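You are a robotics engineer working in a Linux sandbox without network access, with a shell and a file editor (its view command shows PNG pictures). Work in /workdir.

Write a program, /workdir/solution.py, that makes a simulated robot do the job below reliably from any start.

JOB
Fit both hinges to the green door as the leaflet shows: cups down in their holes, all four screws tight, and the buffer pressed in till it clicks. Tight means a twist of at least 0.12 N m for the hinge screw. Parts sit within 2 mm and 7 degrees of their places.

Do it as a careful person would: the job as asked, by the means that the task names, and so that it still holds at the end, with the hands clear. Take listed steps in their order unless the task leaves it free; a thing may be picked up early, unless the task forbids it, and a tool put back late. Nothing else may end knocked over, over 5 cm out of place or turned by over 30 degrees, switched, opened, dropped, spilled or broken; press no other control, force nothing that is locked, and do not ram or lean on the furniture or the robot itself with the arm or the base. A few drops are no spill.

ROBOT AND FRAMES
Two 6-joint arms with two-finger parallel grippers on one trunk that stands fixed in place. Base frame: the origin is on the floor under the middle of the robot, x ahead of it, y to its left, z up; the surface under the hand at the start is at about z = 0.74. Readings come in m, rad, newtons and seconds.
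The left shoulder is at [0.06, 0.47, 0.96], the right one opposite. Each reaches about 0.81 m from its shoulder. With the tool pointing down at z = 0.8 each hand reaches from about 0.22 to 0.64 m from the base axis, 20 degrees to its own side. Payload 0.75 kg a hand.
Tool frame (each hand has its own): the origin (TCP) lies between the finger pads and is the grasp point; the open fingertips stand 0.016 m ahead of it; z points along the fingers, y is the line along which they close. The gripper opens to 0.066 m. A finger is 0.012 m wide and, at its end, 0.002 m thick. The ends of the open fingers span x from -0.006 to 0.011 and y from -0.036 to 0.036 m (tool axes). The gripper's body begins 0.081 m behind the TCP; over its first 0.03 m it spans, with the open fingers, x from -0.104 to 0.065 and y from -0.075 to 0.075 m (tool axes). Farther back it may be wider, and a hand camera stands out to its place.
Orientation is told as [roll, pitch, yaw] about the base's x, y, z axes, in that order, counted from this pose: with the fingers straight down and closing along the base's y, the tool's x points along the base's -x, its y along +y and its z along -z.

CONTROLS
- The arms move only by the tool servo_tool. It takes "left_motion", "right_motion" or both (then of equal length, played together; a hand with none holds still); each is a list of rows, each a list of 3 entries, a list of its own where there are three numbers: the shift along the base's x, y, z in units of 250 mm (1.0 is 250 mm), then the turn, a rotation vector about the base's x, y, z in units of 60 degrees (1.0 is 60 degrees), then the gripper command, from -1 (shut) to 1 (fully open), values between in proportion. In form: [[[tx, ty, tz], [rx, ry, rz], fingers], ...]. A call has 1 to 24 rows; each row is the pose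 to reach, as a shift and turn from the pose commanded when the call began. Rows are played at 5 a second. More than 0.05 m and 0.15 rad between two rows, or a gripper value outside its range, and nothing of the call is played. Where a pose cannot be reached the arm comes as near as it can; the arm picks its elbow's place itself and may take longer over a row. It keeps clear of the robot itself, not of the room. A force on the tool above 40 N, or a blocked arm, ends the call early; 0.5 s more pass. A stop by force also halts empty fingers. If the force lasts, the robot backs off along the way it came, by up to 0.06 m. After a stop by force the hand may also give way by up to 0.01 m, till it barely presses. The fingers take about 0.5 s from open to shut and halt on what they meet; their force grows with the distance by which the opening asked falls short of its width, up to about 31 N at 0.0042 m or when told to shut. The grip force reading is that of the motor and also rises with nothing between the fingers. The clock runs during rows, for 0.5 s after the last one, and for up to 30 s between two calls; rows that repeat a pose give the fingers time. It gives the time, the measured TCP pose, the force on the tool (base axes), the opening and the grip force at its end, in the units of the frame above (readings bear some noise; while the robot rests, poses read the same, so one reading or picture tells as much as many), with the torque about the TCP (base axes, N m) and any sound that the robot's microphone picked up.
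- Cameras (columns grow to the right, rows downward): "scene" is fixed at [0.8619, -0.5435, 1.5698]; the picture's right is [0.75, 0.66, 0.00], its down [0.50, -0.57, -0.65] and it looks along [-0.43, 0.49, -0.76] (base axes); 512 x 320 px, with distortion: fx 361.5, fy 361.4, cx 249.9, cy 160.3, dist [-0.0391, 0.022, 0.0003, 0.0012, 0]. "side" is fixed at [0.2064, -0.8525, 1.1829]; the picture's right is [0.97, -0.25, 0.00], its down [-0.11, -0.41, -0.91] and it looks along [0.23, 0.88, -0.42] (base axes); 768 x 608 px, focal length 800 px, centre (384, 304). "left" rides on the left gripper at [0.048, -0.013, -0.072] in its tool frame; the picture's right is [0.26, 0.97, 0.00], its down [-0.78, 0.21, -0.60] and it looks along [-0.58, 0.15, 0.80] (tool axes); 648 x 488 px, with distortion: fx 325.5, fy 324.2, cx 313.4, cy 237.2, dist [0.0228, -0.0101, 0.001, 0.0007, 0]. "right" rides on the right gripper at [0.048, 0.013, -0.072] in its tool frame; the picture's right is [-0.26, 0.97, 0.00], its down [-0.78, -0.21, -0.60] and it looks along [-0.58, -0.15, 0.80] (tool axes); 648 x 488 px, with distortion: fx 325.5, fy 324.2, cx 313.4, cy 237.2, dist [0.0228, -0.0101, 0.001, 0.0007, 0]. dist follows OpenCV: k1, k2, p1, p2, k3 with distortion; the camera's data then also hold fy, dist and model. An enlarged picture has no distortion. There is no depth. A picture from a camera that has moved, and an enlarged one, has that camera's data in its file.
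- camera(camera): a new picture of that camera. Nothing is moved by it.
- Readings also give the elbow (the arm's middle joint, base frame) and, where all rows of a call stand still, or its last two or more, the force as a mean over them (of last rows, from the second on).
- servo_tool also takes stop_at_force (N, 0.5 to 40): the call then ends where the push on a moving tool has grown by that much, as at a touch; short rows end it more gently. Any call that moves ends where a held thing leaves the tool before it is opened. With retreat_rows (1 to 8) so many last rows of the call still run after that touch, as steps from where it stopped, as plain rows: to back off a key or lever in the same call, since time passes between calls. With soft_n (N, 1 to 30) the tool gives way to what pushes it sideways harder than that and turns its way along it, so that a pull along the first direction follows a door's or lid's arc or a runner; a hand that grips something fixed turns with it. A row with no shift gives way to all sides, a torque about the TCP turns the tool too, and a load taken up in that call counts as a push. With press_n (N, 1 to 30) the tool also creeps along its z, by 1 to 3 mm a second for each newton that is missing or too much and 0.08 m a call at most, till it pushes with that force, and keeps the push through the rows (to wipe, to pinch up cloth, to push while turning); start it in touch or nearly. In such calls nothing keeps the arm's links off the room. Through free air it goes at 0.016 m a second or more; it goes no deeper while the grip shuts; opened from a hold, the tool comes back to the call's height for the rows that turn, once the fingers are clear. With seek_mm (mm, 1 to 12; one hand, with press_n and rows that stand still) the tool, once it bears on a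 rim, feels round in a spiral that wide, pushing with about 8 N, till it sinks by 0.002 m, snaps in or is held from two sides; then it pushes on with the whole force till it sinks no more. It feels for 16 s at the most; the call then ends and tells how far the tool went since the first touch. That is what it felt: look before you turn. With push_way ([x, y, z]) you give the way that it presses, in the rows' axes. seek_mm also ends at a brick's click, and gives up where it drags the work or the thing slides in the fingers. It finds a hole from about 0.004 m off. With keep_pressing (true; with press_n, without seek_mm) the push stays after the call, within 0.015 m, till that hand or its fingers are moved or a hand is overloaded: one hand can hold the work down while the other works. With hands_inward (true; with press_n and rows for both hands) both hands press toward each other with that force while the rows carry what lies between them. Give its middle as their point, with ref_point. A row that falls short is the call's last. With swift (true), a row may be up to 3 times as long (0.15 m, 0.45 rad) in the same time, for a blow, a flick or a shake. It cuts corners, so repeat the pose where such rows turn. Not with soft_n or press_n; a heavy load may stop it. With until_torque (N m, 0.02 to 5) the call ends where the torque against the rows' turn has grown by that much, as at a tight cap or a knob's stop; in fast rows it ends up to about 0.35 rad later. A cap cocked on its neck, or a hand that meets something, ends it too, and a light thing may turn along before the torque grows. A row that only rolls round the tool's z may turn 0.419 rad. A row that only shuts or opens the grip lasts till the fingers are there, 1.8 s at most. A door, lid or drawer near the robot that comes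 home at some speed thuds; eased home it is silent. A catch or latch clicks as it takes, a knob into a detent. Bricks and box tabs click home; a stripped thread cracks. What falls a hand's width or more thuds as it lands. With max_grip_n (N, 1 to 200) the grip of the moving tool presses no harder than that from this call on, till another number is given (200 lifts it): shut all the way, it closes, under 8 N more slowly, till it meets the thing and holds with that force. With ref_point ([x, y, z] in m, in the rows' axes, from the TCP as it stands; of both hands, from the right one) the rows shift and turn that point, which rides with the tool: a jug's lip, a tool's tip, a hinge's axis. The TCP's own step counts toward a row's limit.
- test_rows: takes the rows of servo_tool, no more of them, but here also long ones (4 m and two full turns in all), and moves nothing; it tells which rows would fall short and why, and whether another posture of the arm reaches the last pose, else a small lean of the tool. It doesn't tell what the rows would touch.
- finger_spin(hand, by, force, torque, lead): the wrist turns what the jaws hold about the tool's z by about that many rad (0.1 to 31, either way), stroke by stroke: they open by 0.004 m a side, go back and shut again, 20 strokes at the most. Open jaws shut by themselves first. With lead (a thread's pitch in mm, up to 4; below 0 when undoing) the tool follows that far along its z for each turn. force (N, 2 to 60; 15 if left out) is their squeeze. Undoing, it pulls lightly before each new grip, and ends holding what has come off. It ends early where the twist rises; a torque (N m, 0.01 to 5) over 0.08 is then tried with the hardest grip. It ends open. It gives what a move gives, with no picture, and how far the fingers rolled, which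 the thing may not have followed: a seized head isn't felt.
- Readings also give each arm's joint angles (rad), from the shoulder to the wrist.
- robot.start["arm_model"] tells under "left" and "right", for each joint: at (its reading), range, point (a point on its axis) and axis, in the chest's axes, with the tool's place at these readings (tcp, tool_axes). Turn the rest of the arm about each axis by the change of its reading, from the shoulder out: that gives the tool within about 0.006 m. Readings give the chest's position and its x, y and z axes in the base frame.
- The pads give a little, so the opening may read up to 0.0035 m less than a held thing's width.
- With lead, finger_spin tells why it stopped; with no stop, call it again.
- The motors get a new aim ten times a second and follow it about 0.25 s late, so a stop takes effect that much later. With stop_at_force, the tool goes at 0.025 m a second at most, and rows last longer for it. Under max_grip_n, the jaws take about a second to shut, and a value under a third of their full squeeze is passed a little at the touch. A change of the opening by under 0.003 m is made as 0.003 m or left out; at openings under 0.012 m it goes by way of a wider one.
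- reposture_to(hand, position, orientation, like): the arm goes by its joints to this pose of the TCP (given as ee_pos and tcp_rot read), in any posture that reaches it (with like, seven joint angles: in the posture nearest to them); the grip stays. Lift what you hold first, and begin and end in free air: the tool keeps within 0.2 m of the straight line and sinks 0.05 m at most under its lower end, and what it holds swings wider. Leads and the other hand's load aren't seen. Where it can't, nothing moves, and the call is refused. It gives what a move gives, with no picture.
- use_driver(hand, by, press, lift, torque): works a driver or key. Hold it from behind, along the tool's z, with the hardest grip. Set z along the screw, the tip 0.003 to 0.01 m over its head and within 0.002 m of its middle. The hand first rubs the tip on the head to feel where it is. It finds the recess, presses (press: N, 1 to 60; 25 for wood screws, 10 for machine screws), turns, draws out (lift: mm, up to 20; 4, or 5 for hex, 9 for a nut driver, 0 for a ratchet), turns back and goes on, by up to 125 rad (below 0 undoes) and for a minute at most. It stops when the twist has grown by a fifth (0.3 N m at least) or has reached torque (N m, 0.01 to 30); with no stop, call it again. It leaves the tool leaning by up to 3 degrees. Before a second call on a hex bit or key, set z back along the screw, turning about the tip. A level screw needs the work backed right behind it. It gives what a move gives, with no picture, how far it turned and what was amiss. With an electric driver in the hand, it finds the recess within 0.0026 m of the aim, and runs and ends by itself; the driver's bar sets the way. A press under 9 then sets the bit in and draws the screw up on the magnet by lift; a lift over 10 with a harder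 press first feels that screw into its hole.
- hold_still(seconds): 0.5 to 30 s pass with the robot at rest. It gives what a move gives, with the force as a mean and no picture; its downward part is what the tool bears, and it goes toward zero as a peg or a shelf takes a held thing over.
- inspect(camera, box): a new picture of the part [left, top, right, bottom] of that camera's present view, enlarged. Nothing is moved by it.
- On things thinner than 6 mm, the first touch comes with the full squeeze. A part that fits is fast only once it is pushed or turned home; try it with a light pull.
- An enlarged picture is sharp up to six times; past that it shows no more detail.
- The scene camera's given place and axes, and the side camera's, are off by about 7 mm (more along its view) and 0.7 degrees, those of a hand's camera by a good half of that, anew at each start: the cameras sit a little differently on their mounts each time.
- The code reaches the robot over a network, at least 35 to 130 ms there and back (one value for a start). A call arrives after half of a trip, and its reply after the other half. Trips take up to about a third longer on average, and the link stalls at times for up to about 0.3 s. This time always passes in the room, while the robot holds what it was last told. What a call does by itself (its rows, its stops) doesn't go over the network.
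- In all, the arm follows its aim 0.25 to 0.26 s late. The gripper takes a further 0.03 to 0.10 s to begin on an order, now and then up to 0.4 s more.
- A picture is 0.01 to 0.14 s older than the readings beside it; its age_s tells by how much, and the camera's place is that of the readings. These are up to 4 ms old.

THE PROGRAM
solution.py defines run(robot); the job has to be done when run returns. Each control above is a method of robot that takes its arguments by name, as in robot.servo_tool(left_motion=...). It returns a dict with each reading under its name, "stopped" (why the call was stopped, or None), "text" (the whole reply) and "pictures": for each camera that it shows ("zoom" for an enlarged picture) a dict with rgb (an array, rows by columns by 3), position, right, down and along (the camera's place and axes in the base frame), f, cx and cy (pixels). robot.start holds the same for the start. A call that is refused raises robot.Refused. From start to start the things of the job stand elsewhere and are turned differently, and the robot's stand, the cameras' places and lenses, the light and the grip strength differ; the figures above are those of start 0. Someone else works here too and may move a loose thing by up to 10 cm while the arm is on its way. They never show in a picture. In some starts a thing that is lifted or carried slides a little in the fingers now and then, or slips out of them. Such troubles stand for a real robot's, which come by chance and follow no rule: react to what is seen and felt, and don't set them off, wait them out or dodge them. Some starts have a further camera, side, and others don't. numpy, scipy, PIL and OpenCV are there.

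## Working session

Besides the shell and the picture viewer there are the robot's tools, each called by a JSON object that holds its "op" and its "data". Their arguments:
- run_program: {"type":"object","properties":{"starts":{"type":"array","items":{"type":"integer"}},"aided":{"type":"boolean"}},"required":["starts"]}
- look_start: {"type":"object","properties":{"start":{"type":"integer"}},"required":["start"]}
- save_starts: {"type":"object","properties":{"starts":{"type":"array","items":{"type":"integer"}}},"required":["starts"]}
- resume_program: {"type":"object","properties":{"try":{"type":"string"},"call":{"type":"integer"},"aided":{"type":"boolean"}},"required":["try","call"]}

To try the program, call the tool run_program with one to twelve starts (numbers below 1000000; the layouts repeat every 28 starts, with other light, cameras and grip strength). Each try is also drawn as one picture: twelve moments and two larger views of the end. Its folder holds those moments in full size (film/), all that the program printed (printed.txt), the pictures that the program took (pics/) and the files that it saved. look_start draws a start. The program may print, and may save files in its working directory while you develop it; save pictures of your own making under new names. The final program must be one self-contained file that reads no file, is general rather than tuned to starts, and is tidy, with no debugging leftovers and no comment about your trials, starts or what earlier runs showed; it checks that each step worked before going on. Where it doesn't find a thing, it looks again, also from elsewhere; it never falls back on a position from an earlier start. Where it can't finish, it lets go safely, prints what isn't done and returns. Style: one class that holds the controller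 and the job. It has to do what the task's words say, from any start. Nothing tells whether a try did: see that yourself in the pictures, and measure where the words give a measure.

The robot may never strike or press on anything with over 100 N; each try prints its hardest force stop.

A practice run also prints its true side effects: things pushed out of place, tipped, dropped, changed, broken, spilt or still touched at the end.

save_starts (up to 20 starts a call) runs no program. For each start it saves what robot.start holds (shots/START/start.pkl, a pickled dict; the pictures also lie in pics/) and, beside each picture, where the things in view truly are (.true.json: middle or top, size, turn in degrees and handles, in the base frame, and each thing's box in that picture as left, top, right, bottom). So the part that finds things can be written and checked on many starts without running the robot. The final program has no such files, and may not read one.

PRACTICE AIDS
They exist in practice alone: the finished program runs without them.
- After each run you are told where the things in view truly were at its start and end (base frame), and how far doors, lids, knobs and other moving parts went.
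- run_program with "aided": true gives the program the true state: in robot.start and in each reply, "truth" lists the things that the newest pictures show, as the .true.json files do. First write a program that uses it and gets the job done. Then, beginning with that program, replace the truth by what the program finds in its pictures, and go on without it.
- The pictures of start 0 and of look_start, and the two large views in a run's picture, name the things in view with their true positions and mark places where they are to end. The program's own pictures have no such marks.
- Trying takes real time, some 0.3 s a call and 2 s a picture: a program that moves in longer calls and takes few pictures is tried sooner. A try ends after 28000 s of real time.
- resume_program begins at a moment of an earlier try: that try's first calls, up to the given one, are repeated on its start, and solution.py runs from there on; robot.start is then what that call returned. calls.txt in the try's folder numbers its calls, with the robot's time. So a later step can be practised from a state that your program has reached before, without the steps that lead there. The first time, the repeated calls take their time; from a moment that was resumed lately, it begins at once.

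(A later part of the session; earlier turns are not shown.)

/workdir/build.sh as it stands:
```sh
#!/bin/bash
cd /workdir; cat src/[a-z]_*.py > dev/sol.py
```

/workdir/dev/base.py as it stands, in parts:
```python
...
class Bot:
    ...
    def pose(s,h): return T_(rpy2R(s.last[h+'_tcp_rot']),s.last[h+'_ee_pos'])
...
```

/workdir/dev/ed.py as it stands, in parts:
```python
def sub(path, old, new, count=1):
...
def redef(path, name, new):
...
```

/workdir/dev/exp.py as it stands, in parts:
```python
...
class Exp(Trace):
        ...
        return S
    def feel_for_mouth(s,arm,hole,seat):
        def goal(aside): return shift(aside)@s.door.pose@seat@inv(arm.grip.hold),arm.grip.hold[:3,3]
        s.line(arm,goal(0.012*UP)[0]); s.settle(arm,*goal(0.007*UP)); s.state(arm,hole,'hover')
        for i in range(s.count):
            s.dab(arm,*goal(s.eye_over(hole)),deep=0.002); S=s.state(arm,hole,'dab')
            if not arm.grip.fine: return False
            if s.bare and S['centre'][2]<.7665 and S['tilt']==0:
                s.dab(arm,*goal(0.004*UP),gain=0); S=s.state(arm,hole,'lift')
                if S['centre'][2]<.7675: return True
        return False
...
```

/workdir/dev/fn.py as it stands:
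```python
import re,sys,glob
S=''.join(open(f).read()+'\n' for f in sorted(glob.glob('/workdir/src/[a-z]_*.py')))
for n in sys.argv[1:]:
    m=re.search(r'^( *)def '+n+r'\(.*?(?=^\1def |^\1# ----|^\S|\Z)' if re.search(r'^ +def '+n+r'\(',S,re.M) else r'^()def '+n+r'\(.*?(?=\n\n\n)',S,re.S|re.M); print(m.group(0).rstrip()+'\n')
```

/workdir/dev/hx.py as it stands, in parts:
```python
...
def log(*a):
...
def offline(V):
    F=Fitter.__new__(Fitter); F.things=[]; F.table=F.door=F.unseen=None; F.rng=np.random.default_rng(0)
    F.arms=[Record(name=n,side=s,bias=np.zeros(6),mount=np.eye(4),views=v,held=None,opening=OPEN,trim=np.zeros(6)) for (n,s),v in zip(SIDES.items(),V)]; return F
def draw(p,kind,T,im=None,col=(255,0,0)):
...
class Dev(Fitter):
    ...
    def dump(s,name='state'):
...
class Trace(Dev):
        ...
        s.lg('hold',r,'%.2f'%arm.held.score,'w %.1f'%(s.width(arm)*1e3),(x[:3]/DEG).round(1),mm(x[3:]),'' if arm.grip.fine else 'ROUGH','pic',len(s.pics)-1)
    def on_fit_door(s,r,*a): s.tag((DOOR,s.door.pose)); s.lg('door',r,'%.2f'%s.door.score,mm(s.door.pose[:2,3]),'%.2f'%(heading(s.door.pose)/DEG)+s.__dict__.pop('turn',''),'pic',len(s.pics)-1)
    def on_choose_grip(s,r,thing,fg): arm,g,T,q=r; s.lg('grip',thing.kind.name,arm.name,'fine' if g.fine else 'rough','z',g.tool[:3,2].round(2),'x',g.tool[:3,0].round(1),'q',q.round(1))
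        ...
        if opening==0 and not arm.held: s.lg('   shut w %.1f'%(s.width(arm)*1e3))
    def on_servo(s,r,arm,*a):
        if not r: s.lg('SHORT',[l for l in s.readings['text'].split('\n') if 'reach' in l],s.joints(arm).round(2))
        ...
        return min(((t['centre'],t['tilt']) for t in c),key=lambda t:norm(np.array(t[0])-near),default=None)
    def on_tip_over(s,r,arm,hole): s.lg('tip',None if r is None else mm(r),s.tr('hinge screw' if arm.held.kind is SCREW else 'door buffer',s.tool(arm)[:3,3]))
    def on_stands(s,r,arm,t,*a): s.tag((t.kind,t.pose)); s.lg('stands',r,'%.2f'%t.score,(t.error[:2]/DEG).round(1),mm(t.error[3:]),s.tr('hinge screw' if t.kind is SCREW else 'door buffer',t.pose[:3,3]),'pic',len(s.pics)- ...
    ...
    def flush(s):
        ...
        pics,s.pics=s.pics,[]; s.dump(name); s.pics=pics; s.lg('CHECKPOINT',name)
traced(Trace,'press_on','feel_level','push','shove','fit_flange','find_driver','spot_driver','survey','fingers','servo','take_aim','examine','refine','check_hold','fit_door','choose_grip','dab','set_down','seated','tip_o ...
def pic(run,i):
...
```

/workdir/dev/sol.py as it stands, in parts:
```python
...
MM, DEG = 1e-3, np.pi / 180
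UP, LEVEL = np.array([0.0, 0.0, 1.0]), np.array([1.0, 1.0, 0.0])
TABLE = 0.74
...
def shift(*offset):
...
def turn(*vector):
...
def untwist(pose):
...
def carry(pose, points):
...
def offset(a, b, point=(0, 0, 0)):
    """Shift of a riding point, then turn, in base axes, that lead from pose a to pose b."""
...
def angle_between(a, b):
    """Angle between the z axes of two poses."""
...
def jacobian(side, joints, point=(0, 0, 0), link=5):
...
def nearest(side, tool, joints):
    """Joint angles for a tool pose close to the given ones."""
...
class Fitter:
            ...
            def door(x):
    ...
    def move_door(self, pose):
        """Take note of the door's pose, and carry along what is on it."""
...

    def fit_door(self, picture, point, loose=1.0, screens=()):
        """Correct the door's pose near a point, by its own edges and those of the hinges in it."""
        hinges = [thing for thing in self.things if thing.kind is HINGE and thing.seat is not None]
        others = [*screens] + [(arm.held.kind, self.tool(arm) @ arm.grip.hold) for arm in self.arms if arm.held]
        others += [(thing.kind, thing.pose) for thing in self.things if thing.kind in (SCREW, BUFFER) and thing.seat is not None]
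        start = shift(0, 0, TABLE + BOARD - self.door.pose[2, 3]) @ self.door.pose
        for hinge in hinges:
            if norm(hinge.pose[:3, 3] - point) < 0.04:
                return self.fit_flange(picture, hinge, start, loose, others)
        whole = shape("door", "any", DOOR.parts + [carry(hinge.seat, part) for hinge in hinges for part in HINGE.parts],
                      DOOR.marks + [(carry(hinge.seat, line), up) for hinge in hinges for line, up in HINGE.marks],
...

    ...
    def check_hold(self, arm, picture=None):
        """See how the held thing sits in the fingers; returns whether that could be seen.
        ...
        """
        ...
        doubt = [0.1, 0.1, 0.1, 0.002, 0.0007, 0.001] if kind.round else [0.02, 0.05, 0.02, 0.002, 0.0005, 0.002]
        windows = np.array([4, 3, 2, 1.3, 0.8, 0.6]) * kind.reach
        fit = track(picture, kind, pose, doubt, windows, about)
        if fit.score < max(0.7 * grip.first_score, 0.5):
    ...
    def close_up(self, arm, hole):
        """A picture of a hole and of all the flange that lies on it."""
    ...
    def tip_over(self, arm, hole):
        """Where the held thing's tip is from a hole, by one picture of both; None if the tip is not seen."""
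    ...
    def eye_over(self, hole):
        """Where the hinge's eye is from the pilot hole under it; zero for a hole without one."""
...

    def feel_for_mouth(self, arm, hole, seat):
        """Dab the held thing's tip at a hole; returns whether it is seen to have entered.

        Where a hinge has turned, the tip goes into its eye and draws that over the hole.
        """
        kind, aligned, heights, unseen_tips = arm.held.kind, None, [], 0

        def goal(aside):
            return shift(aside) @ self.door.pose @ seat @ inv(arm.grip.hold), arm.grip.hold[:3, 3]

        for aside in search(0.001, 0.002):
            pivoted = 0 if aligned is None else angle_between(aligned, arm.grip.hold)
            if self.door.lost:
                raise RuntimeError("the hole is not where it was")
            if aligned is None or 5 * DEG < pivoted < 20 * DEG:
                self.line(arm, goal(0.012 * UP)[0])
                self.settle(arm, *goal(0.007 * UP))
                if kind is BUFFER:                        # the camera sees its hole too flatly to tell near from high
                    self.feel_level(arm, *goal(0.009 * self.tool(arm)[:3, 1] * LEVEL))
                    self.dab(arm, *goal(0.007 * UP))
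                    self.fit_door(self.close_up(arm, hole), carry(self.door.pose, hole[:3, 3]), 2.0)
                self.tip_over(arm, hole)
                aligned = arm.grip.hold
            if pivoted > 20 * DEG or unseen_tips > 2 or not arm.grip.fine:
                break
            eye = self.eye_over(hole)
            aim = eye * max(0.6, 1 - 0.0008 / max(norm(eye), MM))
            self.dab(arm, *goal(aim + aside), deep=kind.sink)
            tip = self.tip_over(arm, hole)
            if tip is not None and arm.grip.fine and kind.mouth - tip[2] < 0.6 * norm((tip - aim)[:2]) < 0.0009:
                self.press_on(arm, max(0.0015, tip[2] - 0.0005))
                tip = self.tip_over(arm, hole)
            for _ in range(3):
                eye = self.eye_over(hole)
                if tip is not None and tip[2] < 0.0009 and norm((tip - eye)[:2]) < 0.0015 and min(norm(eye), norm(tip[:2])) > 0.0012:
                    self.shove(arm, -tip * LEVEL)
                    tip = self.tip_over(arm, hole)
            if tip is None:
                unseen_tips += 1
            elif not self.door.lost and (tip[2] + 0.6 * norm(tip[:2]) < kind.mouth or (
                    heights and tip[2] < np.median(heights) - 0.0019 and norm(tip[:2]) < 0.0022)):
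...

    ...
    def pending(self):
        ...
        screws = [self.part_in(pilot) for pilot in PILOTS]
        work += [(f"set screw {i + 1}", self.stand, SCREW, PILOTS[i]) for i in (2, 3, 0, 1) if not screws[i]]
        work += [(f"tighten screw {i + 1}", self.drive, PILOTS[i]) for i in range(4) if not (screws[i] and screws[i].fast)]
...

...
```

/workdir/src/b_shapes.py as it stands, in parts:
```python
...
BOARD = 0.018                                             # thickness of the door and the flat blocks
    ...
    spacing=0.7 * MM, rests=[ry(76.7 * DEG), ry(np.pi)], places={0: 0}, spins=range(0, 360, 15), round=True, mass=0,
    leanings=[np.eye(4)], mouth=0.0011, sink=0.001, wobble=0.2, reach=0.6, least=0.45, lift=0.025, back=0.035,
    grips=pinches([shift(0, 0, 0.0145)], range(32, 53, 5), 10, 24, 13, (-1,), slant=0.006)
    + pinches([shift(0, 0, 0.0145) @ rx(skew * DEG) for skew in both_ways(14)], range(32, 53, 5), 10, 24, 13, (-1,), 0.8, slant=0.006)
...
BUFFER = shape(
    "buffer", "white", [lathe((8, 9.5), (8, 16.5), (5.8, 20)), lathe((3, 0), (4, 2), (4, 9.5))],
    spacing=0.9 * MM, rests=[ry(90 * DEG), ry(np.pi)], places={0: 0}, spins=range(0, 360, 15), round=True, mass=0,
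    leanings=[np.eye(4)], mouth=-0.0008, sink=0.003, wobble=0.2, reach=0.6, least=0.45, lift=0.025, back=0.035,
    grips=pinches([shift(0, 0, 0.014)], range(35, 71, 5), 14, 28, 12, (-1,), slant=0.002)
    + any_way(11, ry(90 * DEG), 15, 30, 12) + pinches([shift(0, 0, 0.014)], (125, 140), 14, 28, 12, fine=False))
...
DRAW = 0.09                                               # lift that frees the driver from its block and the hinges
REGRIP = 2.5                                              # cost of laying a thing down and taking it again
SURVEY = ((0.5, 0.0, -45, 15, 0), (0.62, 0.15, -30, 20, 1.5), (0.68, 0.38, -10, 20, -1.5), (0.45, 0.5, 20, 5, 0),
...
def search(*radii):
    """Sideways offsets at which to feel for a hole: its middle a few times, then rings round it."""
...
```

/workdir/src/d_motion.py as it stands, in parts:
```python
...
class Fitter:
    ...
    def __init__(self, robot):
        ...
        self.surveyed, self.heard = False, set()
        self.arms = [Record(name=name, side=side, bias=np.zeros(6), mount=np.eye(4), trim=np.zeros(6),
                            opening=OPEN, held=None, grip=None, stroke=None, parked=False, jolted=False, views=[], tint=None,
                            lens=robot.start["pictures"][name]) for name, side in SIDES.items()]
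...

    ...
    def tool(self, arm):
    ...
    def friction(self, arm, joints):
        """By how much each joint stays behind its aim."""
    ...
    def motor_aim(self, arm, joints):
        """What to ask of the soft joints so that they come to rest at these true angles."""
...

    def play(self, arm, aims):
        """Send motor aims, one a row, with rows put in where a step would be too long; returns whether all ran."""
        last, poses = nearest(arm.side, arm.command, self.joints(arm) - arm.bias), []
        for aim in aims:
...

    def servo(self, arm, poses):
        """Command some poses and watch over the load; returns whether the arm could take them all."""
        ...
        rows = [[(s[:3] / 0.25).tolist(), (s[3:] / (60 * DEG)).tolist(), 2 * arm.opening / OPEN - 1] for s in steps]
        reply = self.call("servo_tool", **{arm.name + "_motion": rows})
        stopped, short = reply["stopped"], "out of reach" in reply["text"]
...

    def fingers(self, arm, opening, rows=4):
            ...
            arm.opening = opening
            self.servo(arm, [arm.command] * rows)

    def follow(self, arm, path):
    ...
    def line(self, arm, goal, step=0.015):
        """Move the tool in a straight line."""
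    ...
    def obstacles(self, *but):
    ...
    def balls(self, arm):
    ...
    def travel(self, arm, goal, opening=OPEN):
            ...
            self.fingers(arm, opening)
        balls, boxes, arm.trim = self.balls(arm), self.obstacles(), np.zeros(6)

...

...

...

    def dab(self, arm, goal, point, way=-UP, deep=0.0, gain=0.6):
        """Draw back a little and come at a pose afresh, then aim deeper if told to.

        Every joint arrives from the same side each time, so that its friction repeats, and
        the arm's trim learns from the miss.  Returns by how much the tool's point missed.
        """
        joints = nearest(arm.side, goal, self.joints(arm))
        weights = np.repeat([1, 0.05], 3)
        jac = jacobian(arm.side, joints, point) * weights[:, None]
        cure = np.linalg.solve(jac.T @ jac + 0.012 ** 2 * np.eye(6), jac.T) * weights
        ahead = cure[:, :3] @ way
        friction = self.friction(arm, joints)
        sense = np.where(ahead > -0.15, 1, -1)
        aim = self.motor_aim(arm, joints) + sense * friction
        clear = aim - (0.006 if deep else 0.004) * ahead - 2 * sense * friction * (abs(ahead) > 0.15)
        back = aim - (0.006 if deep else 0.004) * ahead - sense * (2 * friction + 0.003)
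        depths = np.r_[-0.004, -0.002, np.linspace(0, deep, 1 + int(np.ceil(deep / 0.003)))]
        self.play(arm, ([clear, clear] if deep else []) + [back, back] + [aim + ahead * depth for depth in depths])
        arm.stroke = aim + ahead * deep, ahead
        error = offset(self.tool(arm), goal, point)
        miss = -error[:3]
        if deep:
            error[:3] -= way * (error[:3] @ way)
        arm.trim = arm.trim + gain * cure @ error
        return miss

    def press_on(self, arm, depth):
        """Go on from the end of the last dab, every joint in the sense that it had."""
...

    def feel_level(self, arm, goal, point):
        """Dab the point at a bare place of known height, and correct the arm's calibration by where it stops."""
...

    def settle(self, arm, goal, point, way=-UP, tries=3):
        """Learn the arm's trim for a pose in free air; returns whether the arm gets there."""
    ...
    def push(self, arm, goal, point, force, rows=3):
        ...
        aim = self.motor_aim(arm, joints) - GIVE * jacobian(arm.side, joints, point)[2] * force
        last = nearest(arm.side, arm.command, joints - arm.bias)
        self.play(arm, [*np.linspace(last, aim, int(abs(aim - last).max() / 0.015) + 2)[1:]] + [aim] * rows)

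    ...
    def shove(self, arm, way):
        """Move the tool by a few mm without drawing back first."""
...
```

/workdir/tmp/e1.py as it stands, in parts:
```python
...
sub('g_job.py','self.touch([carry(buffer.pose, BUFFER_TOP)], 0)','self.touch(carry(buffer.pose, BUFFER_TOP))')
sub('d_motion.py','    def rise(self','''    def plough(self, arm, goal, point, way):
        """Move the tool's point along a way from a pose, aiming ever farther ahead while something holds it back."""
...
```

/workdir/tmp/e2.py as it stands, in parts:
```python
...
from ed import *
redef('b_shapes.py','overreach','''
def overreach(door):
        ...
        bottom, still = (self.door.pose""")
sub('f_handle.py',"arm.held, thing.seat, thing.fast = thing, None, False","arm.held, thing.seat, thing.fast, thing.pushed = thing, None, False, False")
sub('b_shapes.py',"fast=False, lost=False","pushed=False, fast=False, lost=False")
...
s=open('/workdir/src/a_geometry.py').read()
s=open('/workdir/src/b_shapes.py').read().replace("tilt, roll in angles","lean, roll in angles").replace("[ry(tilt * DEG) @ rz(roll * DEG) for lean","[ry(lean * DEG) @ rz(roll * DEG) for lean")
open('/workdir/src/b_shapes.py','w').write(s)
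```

```bash
cd /workdir && cp -r src tmp/src_ctx10 && python - <<'E'
import sys; sys.path.insert(0,'dev')
from ed import *
redef('d_motion','dab','''    def dab(self, arm, goal, point, way=-UP, deep=0.0, gain=0.6):
        """Draw straight back a little and come at a pose afresh, then aim deeper if told to.

        Every joint arrives from the same side each time, so that its friction repeats, and
        the arm's trim learns from the miss.  Returns by how much the tool's point missed.
        """
        joints = nearest(arm.side, goal, self.joints(arm))
        weights = np.repeat([1, 0.05], 3)
        jac = jacobian(arm.side, joints, point) * weights[:, None]
        cure = np.linalg.solve(jac.T @ jac + 0.012 ** 2 * np.eye(6), jac.T) * weights
        ahead = cure[:, :3] @ way
        arm.sense = np.where(ahead + 0.2 * arm.sense > -0.15, 1, -1)
        lag = arm.sense * self.friction(arm, joints)
        aim = self.motor_aim(arm, joints) + lag
        clear = self.last_aim(arm) - 0.008 * ahead - 2 * lag * (abs(ahead) > 0.15)
        back = aim - 0.005 * ahead - 2 * lag - 0.003 * arm.sense
        depths = np.r_[-0.004, -0.002, np.linspace(0, deep, 1 + int(np.ceil(deep / 0.003)))]
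        self.play(arm, [clear, clear, back, back] + [aim + ahead * depth for depth in depths])
        arm.stroke = aim + ahead * deep, ahead
        error = offset(self.tool(arm), goal, point)
        miss = -error[:3]
        if deep:
            error[:3] -= way * (error[:3] @ way)
        arm.trim = arm.trim + gain * cure @ error
        return miss
''')
redef('d_motion','feel_level','')
sub('d_motion','''    def play(self, arm, aims):''','''    def last_aim(self, arm):
        return nearest(arm.side, arm.command, self.joints(arm) - arm.bias)

    def play(self, arm, aims):''')
sub('d_motion','last, poses = nearest(arm.side, arm.command, self.joints(arm) - arm.bias), []','last, poses = self.last_aim(arm), []')
sub('d_motion','last = nearest(arm.side, arm.command, joints - arm.bias)\n','last = self.last_aim(arm)\n')
sub('d_motion','trim=np.zeros(6),\n','trim=np.zeros(6), sense=0,\n')
sub('d_motion','balls, boxes, arm.trim = self.balls(arm), self.obstacles(), np.zeros(6)','balls, boxes, arm.trim, arm.sense = self.balls(arm), self.obstacles(), np.zeros(6), 0')
sub('d_motion','def servo(self, arm, poses):','def servo(self, arm, poses, **options):')
sub('d_motion','''**{arm.name + "_motion": rows})''','''**{arm.name + "_motion": rows}, **options)''')
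sub('d_motion','''            self.servo(arm, [arm.command] * rows)
''','''            self.servo(arm, [arm.command] * rows, max_grip_n=200)

    def loosen(self, arm):
        """Hold a thing so lightly that it can give way to a hole, till the fingers are next moved."""
        self.servo(arm, [arm.command] * 2, max_grip_n=LIGHT_GRIP)
''')
sub('b_shapes','REGRIP = 2.5 ','LIGHT_GRIP = 10                                           # newtons\nREGRIP = 2.5 ')
sub('b_shapes','mouth=0.0011, sink=0.001,','mouth=0.0007, sink=0.0013,')
sub('b_shapes','mouth=-0.0008, sink=0.003,','mouth=-0.0018, sink=0.004,')
s=open('src/b_shapes.py').read().replace('slant=0.006','slant=0.011'); open('src/b_shapes.py','w').write(s)
sub('e_look','def fit_door(self, picture, point, loose=1.0, screens=()):','def fit_door(self, picture, point, loose=1.0, screens=(), level=TABLE + BOARD):')
sub('e_look','start = shift(0, 0, TABLE + BOARD - self.door.pose[2, 3]) @ self.door.pose\n        for hinge','start = shift(0, 0, level - self.door.pose[2, 3]) @ self.door.pose\n        for hinge')
sub('f_handle','''        windows = np.array([4, 3, 2, 1.3, 0.8, 0.6]) * kind.reach
''','''        if kind.round and not search_wide:                # at its hole it is only pushed along its axis, or pivots
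            about, doubt = about @ turn(untwist(inv(grip.tool))[:3]), [0.1, 0.1, 0.1, 0.0002, 0.0005, 0.002]
        windows = np.array([4, 3, 2, 1.3, 0.8, 0.6]) * kind.reach
''')
redef('g_job','tip_over','''    def tip_over(self, arm, hole, level=None):
        """Where the held thing's tip is from a hole, by one picture of both; None if the tip is not seen.

        A slanting view cannot tell near from high, so the door's level is given, or the tip rests on the door.
        """
        picture = self.close_up(arm, hole)
        seen = self.check_hold(arm, picture)
        tip = (picture.tool @ arm.grip.hold)[:3, 3]
        level = np.clip(tip[2], TABLE + BOARD - 0.004, TABLE + BOARD + 0.004) if level is None else level

        def place():
            sight = (self.door.pose @ hole - picture.pose)[:3, 3]
            self.move_door(shift(sight * (level - self.door.pose[2, 3]) / sight[2]) @ self.door.pose)
            return carry(self.door.pose, hole[:3, 3])

        hides_hole = arm.held.kind is BUFFER and norm(tip - place()) < 0.012
        found = any(self.fit_door(picture, place(), loose, level=level) for loose in (0.5, 2.0)[:2 - hides_hole])
        self.door.lost = not (found or hides_hole)
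        return tip - place() if seen else None
''')
redef('g_job','feel_for_mouth','''    def feel_for_mouth(self, arm, hole, seat):
        """Dab the held thing's tip at a hole; returns whether it is seen to have entered.

        Where a hinge has turned, the tip goes into its eye and draws that over the hole.
        """
        def goal(aside):
            return shift(aside) @ self.door.pose @ seat @ inv(arm.grip.hold), arm.grip.hold[:3, 3]

        kind, bare = arm.held.kind, -0.017 * np.sign(hole[0, 3]) * self.door.pose[:3, 0]
        self.line(arm, goal(bare + 0.012 * UP)[0])
        self.loosen(arm)
        self.settle(arm, *goal(bare + 0.006 * UP), tries=2)
        self.dab(arm, *goal(bare), deep=0.004)
        if self.tip_over(arm, hole) is None:
            return False
        level, aligned, unseen_tips = self.door.pose[2, 3], None, 0
        for aside in search(0.001, 0.002):
            pivoted = 0 if aligned is None else angle_between(aligned, arm.grip.hold)
            if self.door.lost:
                raise RuntimeError("the hole is not where it was")
            if pivoted > 20 * DEG or unseen_tips > 2 or not arm.grip.fine:
                break
            if aligned is None or pivoted > 5 * DEG:
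                self.settle(arm, *goal(0.005 * UP), tries=2)
                aligned = arm.grip.hold
            eye = self.eye_over(hole)
            self.dab(arm, *goal(eye * max(0.6, 1 - 0.0008 / max(norm(eye), MM)) + aside), deep=kind.sink)
            for feeling in range(4):
                tip, eye = self.tip_over(arm, hole, level), self.eye_over(hole)
                if tip is None or self.door.lost:
                    unseen_tips += 1
                    break
                inside = tip[2] < kind.mouth
                if inside and norm(eye) < 0.0022 and norm(tip[:2]) < (0.003 if tip[2] < -0.0004 else 0.0013):
                    return True
                if inside and feeling < 3:
                    self.shove(arm, -tip * LEVEL)
                elif not feeling and arm.grip.fine and norm((tip - eye)[:2]) < 0.0013:
                    self.press_on(arm, tip[2] + kind.sink)
                else:
                    break
        return False
''')
sub('g_job','for i in (2, 3, 0, 1) if not screws[i]]','for i in (2, 0, 3, 1) if not screws[i]]')
E
python dev/fn.py twist untwist turn on_door; sed -i "s/'press_on','feel_level',/'press_on',/; s/def on_tip_over(s,r,arm,hole)/def on_tip_over(s,r,arm,hole,*a)/; s/def on_fit_door(s,r,\*a)/def on_fit_door(s,r,*a,**k)/; s/def on_servo(s,r,arm,\*a)/def on_servo(s,r,arm,*a,**k)/" dev/hx.py; sed -i 's/trim=np.zeros(6)) for (n,s)/trim=np.zeros(6),sense=0) for (n,s)/' dev/hx.py; ./build.sh; sed -n '/def press_on/,/def settle/p' src/d_motion.py
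```

```text
def twist(x):
    """Pose from a rotation vector and a shift."""
    return shift(x[3:]) @ turn(x[:3])

def untwist(pose):
    return np.r_[Rotation.from_matrix(pose[:3, :3]).as_rotvec(), pose[:3, 3]]

def turn(*vector):
    pose = np.eye(4)
    pose[:3, :3] = cv2.Rodrigues(np.hstack(vector).astype(float))[0]
    return pose

    def on_door(self, point):
        return (abs(carry(inv(self.door.pose), point)) < DOOR.corners.max(0) + [0, 0, 1])[:3].all()

    def press_on(self, arm, depth):
        """Go on from the end of the last dab, every joint in the sense that it had."""
        aim, ahead = arm.stroke
        self.play(arm, [aim + ahead * depth * part for part in (0.5, 1, 1)])

    def settle(self, arm, goal, point, way=-UP, tries=3):
```

```bash
cd /workdir && python - <<'E'
import sys; sys.path.insert(0,'dev')
from ed import *
sub('f_handle','about, doubt = about @ turn(untwist(inv(grip.tool))[:3]), [','about, doubt = pose @ shift(carry(inv(grip.hold), grip.point)), [')
sub('g_job','''        if self.tip_over(arm, hole) is None:
            return False
        level, aligned''','''        self.tip_over(arm, hole)
        level, aligned''')
sub('g_job','''            if self.door.lost:
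                raise RuntimeError("the hole is not where it was")
            if pivoted > 20 * DEG or unseen_tips > 2 or not arm.grip.fine:
                break
            if aligned is None or pivoted > 5 * DEG:
                self.settle(arm, *goal(0.005 * UP), tries=2)
                aligned = arm.grip.hold
''','''            if aligned is None or 5 * DEG < pivoted < 20 * DEG:
                self.settle(arm, *goal(0.005 * UP), tries=2)
                self.tip_over(arm, hole, level)
                aligned = arm.grip.hold
            if self.door.lost:
                raise RuntimeError("the hole is not where it was")
            if pivoted > 20 * DEG or unseen_tips > 2 or not arm.grip.fine:
                break
''')
E
./build.sh
cat > dev/exp_screws.py <<'E'
from hx import *
class Exp(Trace):
    def pending(s): return [p for p in super().pending() if not any(w in p[0] for w in ('tighten','driver','press the','shift'))]
def run(robot):
    sol.TRIES=3; sol.STEPS=30; F=Exp(robot)
    try: F.run()
    except Exception: log(traceback.format_exc()[-1200:])
    log('END',[s[0] for s in F.pending()],F.n,'calls','real %.0f'%(time.time()-F.t0),F.readings['t']); F.flush(); F.dump()
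E
cp dev/exp_screws.py dev/exp.py; cd dev; (time timeout 550 python t3.py 2>&1 | cut -c1-170 | tail -30)
```

```text
real	0m2.612s
user	0m2.349s
sys	0m0.273s
```

```bash
cd /workdir/dev; cat t3.py
```

```text
from hx import *
import sys
DOORS={4:(.505,0),25:(.555,-.1)}
DRV={8:(.76,-.33,-106),23:(.68,-.25,-90)}
def world(s):
    F=offline([[],[]]); F.joints=lambda arm:PARKED
    for t in truths(s):
        K,T=true_pose(t)
        if K is DOOR: F.door=Record(kind=K,pose=T)
        elif K and not any(o.kind is K and norm(o.pose[:3,3]-T[:3,3])<.01 for o in F.things): F.things.append(new(K,T))
    if F.door is None: F.door=Record(kind=DOOR,pose=shift(*DOORS[s],.758))
    if s in DRV: F.things.append(Record(kind=DRIVER,pose=shift(*DRV[s][:2],.746)@rz((DRV[s][2]+90)*DEG),misses=0))
    d=[t for t in F.things if t.kind is DRIVER][0]
    F.things+=[Record(kind=TOOL_BLOCK,pose=d.pose),Record(kind=LEAFLET,pose=shift(F.door.pose[0,3]+.21,F.door.pose[1,3]+.04,TABLE))]
    return F
def best(F,t,targets,lift):
    pl,fp,fg=F.prospects(t,targets,lift)
    pose=canonical(t.kind,t.pose); j,c=F.grip_costs(t,rolled(pose,t.kind.spins if abs(pose[2,2])>.9 else [0]),F.lift(t),F.obstacles(t))
    return '%.1f'%(c+fg[:,None]).min()
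if __name__=='__main__':
  for s in map(int,sys.argv[1:]):
    F=world(s); t0=time.time(); out=[mm(F.door.pose[:2,3]),'over %.0f'%(overreach(F.door.pose)*1e3)]
    if overreach(F.door.pose)>.016:
        ways=[np.array([x,y,0]) for x in np.arange(-0.075,0.001,0.005) for y in np.arange(-0.1,0.101,0.005)]
        F.door.pose=shift(min(ways,key=lambda w:8*max(overreach(shift(w)@F.door.pose),0)+norm(w)))@F.door.pose
    D=F.door.pose
    H=[t for t in F.things if t.kind is HINGE]
    out+=['H']+['/'.join(best(F,h,(D@c)[None],.035) for c in CUPS) for h in H]
    for h,c in zip(H,CUPS): h.pose=D@c
    eyes=[D@c@shift(e) for c in CUPS for e in EYES]
    out+=['S']+['/'.join(best(F,t,rolled(e),.025) for e in (eyes[0],eyes[2])) for t in F.things if t.kind is SCREW][:2]
    out+=['B']+[best(F,t,rolled(D@BUFFER_HOLE),.025) for t in F.things if t.kind is BUFFER]
    out+=['D']+['/'.join(best(F,t,rolled(shift(0,0,.009)@e),DRAW) for e in eyes) for t in F.things if t.kind is DRIVER]
    print(s,*out,'%.0fs'%(time.time()-t0),flush=True)
```

{"op": "run_program", "data": {"starts": [43,44,45,46], "aided": true}}

```text
start 43: the program ran to its end; ended at 1531 s after 776 calls; force stops 1, the hardest at 40 N; side effects: none; picture: runs/053_start43/film.png
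truly, at the start (base frame, m): concealed hinge middle [0.375, 0.263, 0.763], turned 132.0 degrees; concealed hinge middle [0.605, 0.477, 0.783], turned 133.0 degrees; hinge screw middle [0.429, -0.433, 0.744], turned -141.0 degrees; hinge screw middle [0.35, -0.343, 0.744], turned -140.0 degrees; hinge screw middle [0.336, -0.288, 0.744], turned -59.0 degrees; hinge screw middle [0.449, -0.339, 0.744], turned 101.0 degrees; door buffer middle [0.482, -0.364, 0.748], turned 104.0 degrees; wall unit door middle [0.505, 0.05, 0.749], turned -90.0 degrees; screw block middle [0.445, -0.25, 0.749], turned -90.0 degrees; electric cross screwdriver middle [0.709, -0.262, 0.899], turned -75.0 degrees; cross screwdriver middle [0.732, -0.343, 0.841], turned -75.0 degrees; way bar (green end pushed in: it drives in; red: o middle [0.704, -0.264, 0.848], slid to 0.005 (shut -0.005, open 0.005); electric cross screwdriver shaft middle [0.709, -0.262, 0.795], turned to -0.0 degrees (shut 0.0, open 360.0); tool block middle [0.721, -0.303, 0.775], turned -75.0 degrees
truly, at the end (base frame, m): concealed hinge middle [0.625, -0.062, 0.789], turned -88.0 degrees; concealed hinge middle [0.619, 0.169, 0.789], turned -90.0 degrees; hinge screw middle [0.612, -0.038, 0.766], turned 140.0 degrees; hinge screw middle [0.606, 0.192, 0.766], turned 118.0 degrees; hinge screw middle [0.614, -0.086, 0.766], turned -151.0 degrees; hinge screw middle [0.607, 0.144, 0.766], turned -164.0 degrees; door buffer middle [0.538, -0.031, 0.766], turned -66.0 degrees; screw block middle [0.445, -0.25, 0.749], turned -90.0 degrees; hinge block middle [0.52, 0.372, 0.749], turned -65.0 degrees
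truly, parts that move: way bar (green end pushed in: it drives in; red: o slides from -5 (shut) to 5 (open) mm: 5 at the start, 5 to 5 on the way, 5 at the end; electric cross screwdriver shaft turns from 0 (shut) to 360 (open) degrees: -0 at the start, -0 to -0 on the way, -0 at the end
not done: set the buffer

start 44: the program ran to its end; ended at 931 s after 426 calls; force stops 0; side effects: none; picture: runs/053_start44/film.png
truly, at the start (base frame, m): concealed hinge middle [0.695, 0.428, 0.783], turned -150.0 degrees; concealed hinge middle [0.406, 0.476, 0.783], turned -99.0 degrees; hinge screw middle [0.375, -0.322, 0.744], turned -148.0 degrees; hinge screw middle [0.545, -0.372, 0.744], turned 151.0 degrees; hinge screw middle [0.347, -0.028, 0.744], turned 109.0 degrees; hinge screw middle [0.344, -0.211, 0.744], turned -173.0 degrees; door buffer middle [0.532, -0.244, 0.748], turned 119.0 degrees; screw block middle [0.452, -0.233, 0.749], turned -86.0 degrees; electric cross screwdriver middle [0.685, -0.252, 0.899], turned -111.0 degrees; cross screwdriver middle [0.656, -0.33, 0.841], turned -111.0 degrees; way bar (green end pushed in: it drives in; red: o middle [0.681, -0.25, 0.848], slid to 0.005 (shut -0.005, open 0.005); wall unit door middle [0.505, 0.05, 0.749], turned -90.0 degrees; electric cross screwdriver shaft middle [0.686, -0.252, 0.795], turned to -0.0 degrees (shut 0.0, open 360.0); tool block middle [0.67, -0.292, 0.775], turned -111.0 degrees; hinge block middle [0.515, 0.36, 0.749], turned -90.0 degrees
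truly, at the end (base frame, m): concealed hinge middle [0.615, -0.067, 0.789], turned -90.0 degrees; concealed hinge middle [0.615, 0.163, 0.789], turned -91.0 degrees; hinge screw middle [0.602, -0.043, 0.766], turned -133.0 degrees; hinge screw middle [0.602, -0.09, 0.766], turned -133.0 degrees; hinge screw middle [0.603, 0.14, 0.766], turned -165.0 degrees; hinge screw middle [0.603, 0.188, 0.766], turned -177.0 degrees; door buffer middle [0.532, -0.244, 0.748], turned 119.0 degrees; hinge block middle [0.515, 0.36, 0.749], turned -90.0 degrees; screw block middle [0.452, -0.233, 0.749], turned -86.0 degrees
truly, parts that move: way bar (green end pushed in: it drives in; red: o slides from -5 (shut) to 5 (open) mm: 5 at the start, 5 to 5 on the way, 5 at the end; electric cross screwdriver shaft turns from 0 (shut) to 360 (open) degrees: -0 at the start, -0 to -0 on the way, -0 at the end
not done: set the buffer

start 45: the program ran to its end; ended at 1054 s after 438 calls; force stops 0; side effects: dr screw3 is still touched; picture: runs/053_start45/film.png
truly, at the start (base frame, m): concealed hinge middle [0.656, 0.429, 0.783], turned -154.0 degrees; concealed hinge middle [0.675, 0.249, 0.762], turned -160.0 degrees; hinge screw middle [0.337, -0.243, 0.744], turned -153.0 degrees; hinge screw middle [0.47, -0.327, 0.744], turned -88.0 degrees; hinge screw middle [0.342, -0.051, 0.744], turned 88.0 degrees; hinge screw middle [0.402, -0.339, 0.744], turned 179.0 degrees; door buffer middle [0.335, -0.126, 0.748], turned -18.0 degrees; electric cross screwdriver middle [0.595, -0.243, 0.899], turned -54.0 degrees; screw block middle [0.445, -0.25, 0.749], turned -90.0 degrees; way bar (green end pushed in: it drives in; red: o middle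 [0.592, -0.246, 0.848], slid to 0.005 (shut -0.005, open 0.005); electric cross screwdriver shaft middle [0.596, -0.243, 0.795], turned to -0.0 degrees (shut 0.0, open 360.0); cross screwdriver middle [0.646, -0.31, 0.841], turned -54.0 degrees; tool block middle [0.621, -0.277, 0.775], turned -54.0 degrees; wall unit door middle [0.505, 0.05, 0.749], turned -90.0 degrees
truly, at the end (base frame, m): concealed hinge middle [0.616, -0.064, 0.789], turned -90.0 degrees; concealed hinge middle [0.615, 0.165, 0.789], turned -90.0 degrees; hinge screw middle [0.603, 0.189, 0.766], turned 84.0 degrees; hinge screw middle [0.604, -0.089, 0.766], turned -153.0 degrees; hinge screw middle [0.603, 0.141, 0.766], turned -165.0 degrees; hinge screw middle [0.259, -0.449, 1.043], turned 85.0 degrees; door buffer middle [0.335, -0.126, 0.748], turned -18.0 degrees; screw block middle [0.445, -0.25, 0.749], turned -90.0 degrees; electric cross screwdriver middle [0.595, -0.243, 0.899], turned -54.0 degrees; hinge block middle [0.515, 0.36, 0.749], turned -90.0 degrees; way bar (green end pushed in: it drives in; red: o middle [0.592, -0.246, 0.848], slid to 0.005 (shut -0.005, open 0.005)
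truly, parts that move: way bar (green end pushed in: it drives in; red: o slides from -5 (shut) to 5 (open) mm: 5 at the start, 5 to 5 on the way, 5 at the end; electric cross screwdriver shaft turns from 0 (shut) to 360 (open) degrees: -0 at the start, -0 to -0 on the way, -0 at the end
not done: set screw 2
not done: set the buffer

start 46: the program ran to its end; ended at 778 s after 339 calls; force stops 0; side effects: none; picture: runs/053_start46/film.png
truly, at the start (base frame, m): concealed hinge middle [0.378, 0.278, 0.783], turned 98.0 degrees; concealed hinge middle [0.709, 0.339, 0.783], turned -28.0 degrees; hinge screw middle [0.341, -0.261, 0.744], turned -159.0 degrees; hinge screw middle [0.588, -0.243, 0.744], turned -151.0 degrees; hinge screw middle [0.516, -0.459, 0.744], turned -167.0 degrees; hinge screw middle [0.325, -0.147, 0.744], turned -162.0 degrees; door buffer middle [0.53, -0.294, 0.748], turned -16.0 degrees; screw block middle [0.445, -0.3, 0.749], turned -90.0 degrees; electric cross screwdriver middle [0.671, -0.279, 0.899], turned -63.0 degrees; way bar (green end pushed in: it drives in; red: o middle [0.667, -0.281, 0.848], slid to 0.005 (shut -0.005, open 0.005); cross screwdriver middle [0.71, -0.353, 0.841], turned -63.0 degrees; electric cross screwdriver shaft middle [0.672, -0.279, 0.795], turned to -0.0 degrees (shut 0.0, open 360.0); wall unit door middle [0.505, 0.0, 0.749], turned -90.0 degrees; tool block middle [0.691, -0.317, 0.775], turned -63.0 degrees
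truly, at the end (base frame, m): concealed hinge middle [0.615, -0.121, 0.789], turned -90.0 degrees; concealed hinge middle [0.617, 0.11, 0.789], turned -86.0 degrees; hinge screw middle [0.571, 0.157, 0.766], turned -25.0 degrees; hinge screw middle [0.605, 0.086, 0.766], turned 148.0 degrees; hinge screw middle [0.516, -0.459, 0.744], turned -167.0 degrees; hinge screw middle [0.602, -0.144, 0.766], turned -107.0 degrees; door buffer middle [0.53, -0.294, 0.748], turned -16.0 degrees; screw block middle [0.445, -0.3, 0.749], turned -90.0 degrees; hinge block middle [0.515, 0.31, 0.749], turned -90.0 degrees
truly, parts that move: way bar (green end pushed in: it drives in; red: o slides from -5 (shut) to 5 (open) mm: 5 at the start, 5 to 5 on the way, 5 at the end; electric cross screwdriver shaft turns from 0 (shut) to 360 (open) degrees: -0 at the start, -0 to -0 on the way, -0 at the end
not done: set screw 4
not done: set screw 2
not done: set the buffer
```

```bash
cd /workdir && cat > dev/ins.sh <<'E'
#!/bin/bash
# compact view of the insertions
for d in "$@"; do echo "== $d"; awk '/STEP/{sub(/ real.*/,"");sub(/STEP /,"");printf "\n%s:",$0;next} /FAIL/{sub(/\|.*/,"");printf " <%s>",$0;next} / tip /{gsub(/[\[\](),]/," ");printf " | %s %s %s(%s,%s)",$3,$4,$5,substr($8,4),$9;next} /press_on/{printf " on"} /shove/{printf " sh"} /ROUGH/{if(!r)printf " R";r=1;next} / hold /{r=0} /stands/{printf " stands=%s",$3} /grip .* fine/{printf " g%s%s",substr($4,1,1),$8} /Trace|Error/{print}' $d/log.txt; echo; done
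E
chmod +x dev/ins.sh; dev/ins.sh runs/053* | cut -c1-900
```

```text
== runs/053_start43

  0 find the parts and the tools g t=0:
 77 fit hinge 1 fit_hinge t=258: R gr0.82
130 fit hinge 2 fit_hinge t=362: gl0. gl0.57
181 set screw 3 stand t=470: gr0.53 gl0.53 | -15.4 2.3 0.(67,1) | -0.2 0. 5.2(72,1) | 1.3 -0.4 1.8(68,1) on | 0.3 0.3 -0.6(66,0) stands=True
242 set screw 1 stand t=595: R gr0.53 | -14. 1.2 0.(67,2) | -1.5 -1.9 3.9(71,1) | 2.4 0.3 2.(69,1) | -1.1 -0.4 -0.8(66,0) stands=True
296 set screw 4 stand t=698: gr0.6 gl0.53 | -14.4 -0.4 0.(67,1) | -1.1 -0. 5.8(73,1) | 0.3 0. -0.7(66,0) stands=True
350 set screw 2 stand t=810: gr0.67 gr0.6 | -14.6 1.2 0.(67,3) | 0.1 1.9 8.5(75,3) | 1.9 1.8 -1.5(66,14) stands=False
400 see whether a screw is in its hole look_again t=902: stands=False stands=False
406 set screw 2 stand t=915: gr0.6 | -14.3 0. 0.(67,7) | -0.4 1.1 5.8(72,5) | -0. -0.7 1.2(68,11) <439 FAIL the screw left the fingers >
440 see whether a screw is in its hole look_again t=992: stands=False stands=False
447 set screw 2 stand t=1005: gr0.67 | -14.3 2. 0.(67,3) | 0.9 0.4 6.5(73,2) | -1.4 -0.2 -0.6(66,0) stands=True
485 set the buffer stand t=1085: gr0.71 | 18.3 2.2 0.(68,1) | 1.2 -1. 4.1(72,1) | 0.2 4.3 -3.7(65,1) sh | -0.7 5.4 -2.(66,7) sh | -1.1 2.7 0.5(69,8) | 0.2 -1.1 4.5(73,2) | 2. 0.1 0.(68,2) | 1.2 -0.3 0.1(68,2) on | 2.1 0.2 0.(68,0) | 2.4 -0.6 -0.(68,1) | 0.9 0.3 0.2(68,1) on | 1.9 1.5 -0.(68,0) | 0.9 -0.1 0.(68,1) on | 1.7 1.4 -0.(68,0) | 0. 0.2 0.1(68,1) on | 0.7 2.5 0.(68,1) | 0.2 1.3 5.4(74,1) | 2.1 1.3 -0.1(68,1) | 0.7 -0.7 -0.1(68,1) on | 1.4 0.1 -0.1(68,0) | 1.9 -0.5 -0.2(68,1) | 1.5 0.5 -0.2(68,1) | 1.2 0.1 -0.1(68,1) on | 2.2 1.9 0.(68,0) | 2.4 0.4 0.(68,1) | 0. 2.7 -0.2(68,1) | -1.3 0.3 0.(68,1) | -1.1 0.7 -0.1(68,0) on | -0.4 3.3 0.1(68,0)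 | -1. -1.5 -0.4(68,1) | -0.6 -1.1 -0.(68,1) on | 0.4 -0.4 -0.1(68,0) | 0.7 -0.5 -0.3(68,1) on | 1.5 -0.8 -0.(68,1) | 1. -0.8 5.9(74,1) | 3. 0.8 -0.3(68,1) <592 FAIL the buffer does not find its hole >
593 set the buffer stand t=1249: gr0.71 | 18.6 0.5 0.(68,2) | 1.5 -1.4 3.8(72,1) | 1.1 -0. -0.1(68,1) on | 2.2 1.2 -0.2(68,1) | 1.3 0.8 -0.5(68,1) | -0.1 -1.8 -0.2(68,1) | 0.9 0.1 -0.2(68,1) on | 1.8 2.7 -0.5(68,1) | 2.5 0.2 -0.3(68,1) | 1.1 -0.2 -0.2(68,1) on | 2.1 2.1 -0.4(68,0) | -0.4 -1. -0.1(68,1) on | 0.4 -0. -0.1(68,1) | -1.1 0.1 -0.2(68,1) on | -0.3 0.5 -0.3(68,1) | -0.4 -2.1 -0.2(68,1) | 1.5 -1.3 -0.1(68,1) | 2.6 0.3 -0.2(68,1) | 1.2 -0. -0.1(68,1) on | 2.5 2.3 -0.4(68,1) | 0.8 2.8 -0.3(68,1) | -0.2 -0.8 -0.1(68,1) on | 1.7 0.8 -0.2(68,1) | -0.9 1.9 -0.1(68,1) | -1.5 -0.4 -0.3(68,0) | -1.3 0.4 -0.3(68,1) | 0.2 -1.1 -0.2(68,1) on | 0.8 0.2 0.1(68,1) | 1.9 -3.6 -0.3(68,2) | 1.1 -1.3 -0.4(68,1) <682 FAIL the buffer does not find its hole >
683 set the buffer stand t=1379: gr0.64 | 17.8 2.3 0.(68,2) | 1.9 -0.7 4.8(73,1) | 0.9 1.5 -0.5(68,2) | 1.1 0.2 -0.3(68,1) on | 1.7 1.1 -0.4(68,1) | 0.4 -0.7 -0.2(68,1) on | 1.3 0.7 -0.2(68,0) | 1.4 0.1 -0.2(68,1) | 1.3 -0.1 -0.4(68,1) on | 2.4 1.1 -0.4(68,0) | -0.4 1.3 -0.5(68,1) | -0.5 1. -0.4(68,1) on | 0.5 3.3 -0.4(68,1) | -0.1 -2.2 4.5(73,1) | 1.1 0.8 -0.4(68,1) | 1. 0.2 -0.3(68,1) on | 1.9 1.7 -0.6(68,0) | 0.4 0.1 -0.5(68,1) on | 0.9 0.3 -0.5(68,0) | 2.1 0.4 -0.5(68,1) | 2.8 1.3 -0.5(68,0) | 1. 1.8 -0.5(68,1) | -1.2 1.7 -0.5(68,1) | -0.9 2.3 -0.7(68,1) | -2.4 1. -0.4(68,1) | 0.1 -1.7 -0.1(68,1) | -0.4 -2.8 -0.4(68,1) | 0.7 -2.6 -0.5(68,0) | 1.6 -1.5 -0.2(68,1) <772 FAIL the buffer does not find its hole >
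773 set the buffer park t=1518:
773 set the buffer park t=1518:
== runs/053_start44

  0 find the parts and the tools g t=0:
 77 fit hinge 1 fit_hinge t=244: gl0.82 gr0.82
137 fit hinge 2 fit_hinge t=360: gl0.71
169 set screw 3 stand t=426: R gl0.53 | -16.7 -1.9 0.(67,1) | 1.5 -0.2 6.8(73,1) | 1. 0.4 -0.7(66,0) stands=True
224 set screw 1 stand t=537: gr0.53 | -17.6 0.9 0.(67,0) | 0.3 -0.8 6.8(73,1) | 0.1 -0.4 -0.4(66,0) stands=True
257 set screw 4 stand t=602: R gl0.53 | -14.1 -1. 0.(67,3) | 1.2 1. 4.6(71,2) | 0.5 -0.3 -0.6(66,0) stands=True
310 set screw 2 stand t=707: gr0.6 | -17.3 -0.5 0.(66,0) | -1.1 -0.7 5.5(72,0) | -0.5 0.2 0.7(67,2) on | -0.1 0.1 -0.3(66,0) stands=True
345 set the buffer stand t=777: <345 FAIL no grip brings the buffer to its place >
346 set the buffer stand t=783: <383 FAIL a place cannot be seen from anywhere >
384 set the buffer stand t=852: <424 FAIL a buffer is not found again >
425 set the buffer park t=927:
426 set the buffer park t=931:
== runs/053_start45

  0 find the parts and the tools g t=0:
 73 fit hinge 1 fit_hinge t=236: < 73 FAIL no grip brings the hinge to its place >
 74 fit hinge 1 fit_hinge t=242: < 78 FAIL no grip brings the hinge to its place >
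 79 fit hinge 1 fit_hinge t=267: gl0.82 gr0.82
133 fit hinge 2 fit_hinge t=378: R gl0.71 <168 FAIL the hinge left the fingers >
169 fit hinge 2 fit_hinge t=475: gl0.82
207 set screw 3 stand t=563: R gl0.53 | -14.7 -1.6 0.(67,2) | -0.3 -0.6 4.(7,2) | -0.2 -0.1 -0.4(66,0) stands=True
260 set screw 1 stand t=677: R gr0.53 | -12.6 -1.3 0.(67,12) | -0.7 -1.4 5.2(72,8) | 1.5 0.4 -1.3(66,0) stands=True
314 set screw 4 stand t=794: R gl0.53 <356 FAIL the screw left the fingers >
357 see whether a screw is in its hole look_again t=885: stands=False stands=False
363 set screw 4 stand t=894: gl0.53 | -15.4 -0.5 0.(67,1) | 0.2 -1. 6.2(73,2) | 1.3 -0.3 -0.8(66,0) stands=True
395 set screw 2 stand t=956: gr0.73 | -20.1 0.3 0.(67,11) | -0.7 -1.4 4.9(71,8) | 2.2 -0.8 2.2(69,8) | None 0.606 -0.037(,) | None 0.605 -0.037(,) | None 0.605 -0.037(,) R <433 FAIL there is no room to lay the screw down >
434 set screw 2 stand t=1040: <434 FAIL there is no room to lay the screw down >
435 set screw 2 stand t=1043: <435 FAIL there is no room to lay the screw down >
436 set screw 2 park t=1047:
436 set screw 2 set_aside t=1047: <436 FAIL there is no room to lay the screw down >
437 set screw 2 park t=1048:
== runs/053_start46

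  0 find the parts and the tools g t=0:
 80 fit hinge 1 fit_hinge t=250: gl0. gr0.82
135 fit hinge 2 fit_hinge t=363: R gl0.82
188 set screw 3 stand t=475: R gl0.53 | -14.2 -0.9 0.(67,10) | -0. 1.5 4.6(71,4) | 0.7 -2.4 2.4(69,7) | -0. -0.1 -0.2(66,0) stands=True
245 set screw 1 stand t=587: gr0.67 | -15.3 1.2 0.(67,10) | -0.3 -1. 5.2(72,6) | 0.2 -0.6 -0.6(66,0) stands=True
276 set screw 4 stand t=646: R gl0.53 | -11.8 -1.7 0.(67,18) | 0.8 -0.7 5.8(73,6) <322 FAIL the screw left the fingers >
323 see whether a screw is in its hole look_again t=742: stands=False stands=False
329 set screw 4 stand t=752: <333 FAIL no grip brings the screw to its place >
334 set screw 4 stand t=764: <336 FAIL no grip brings the screw to its place >
337 set screw 4 park t=771:
339 set screw 4 park t=778:
```

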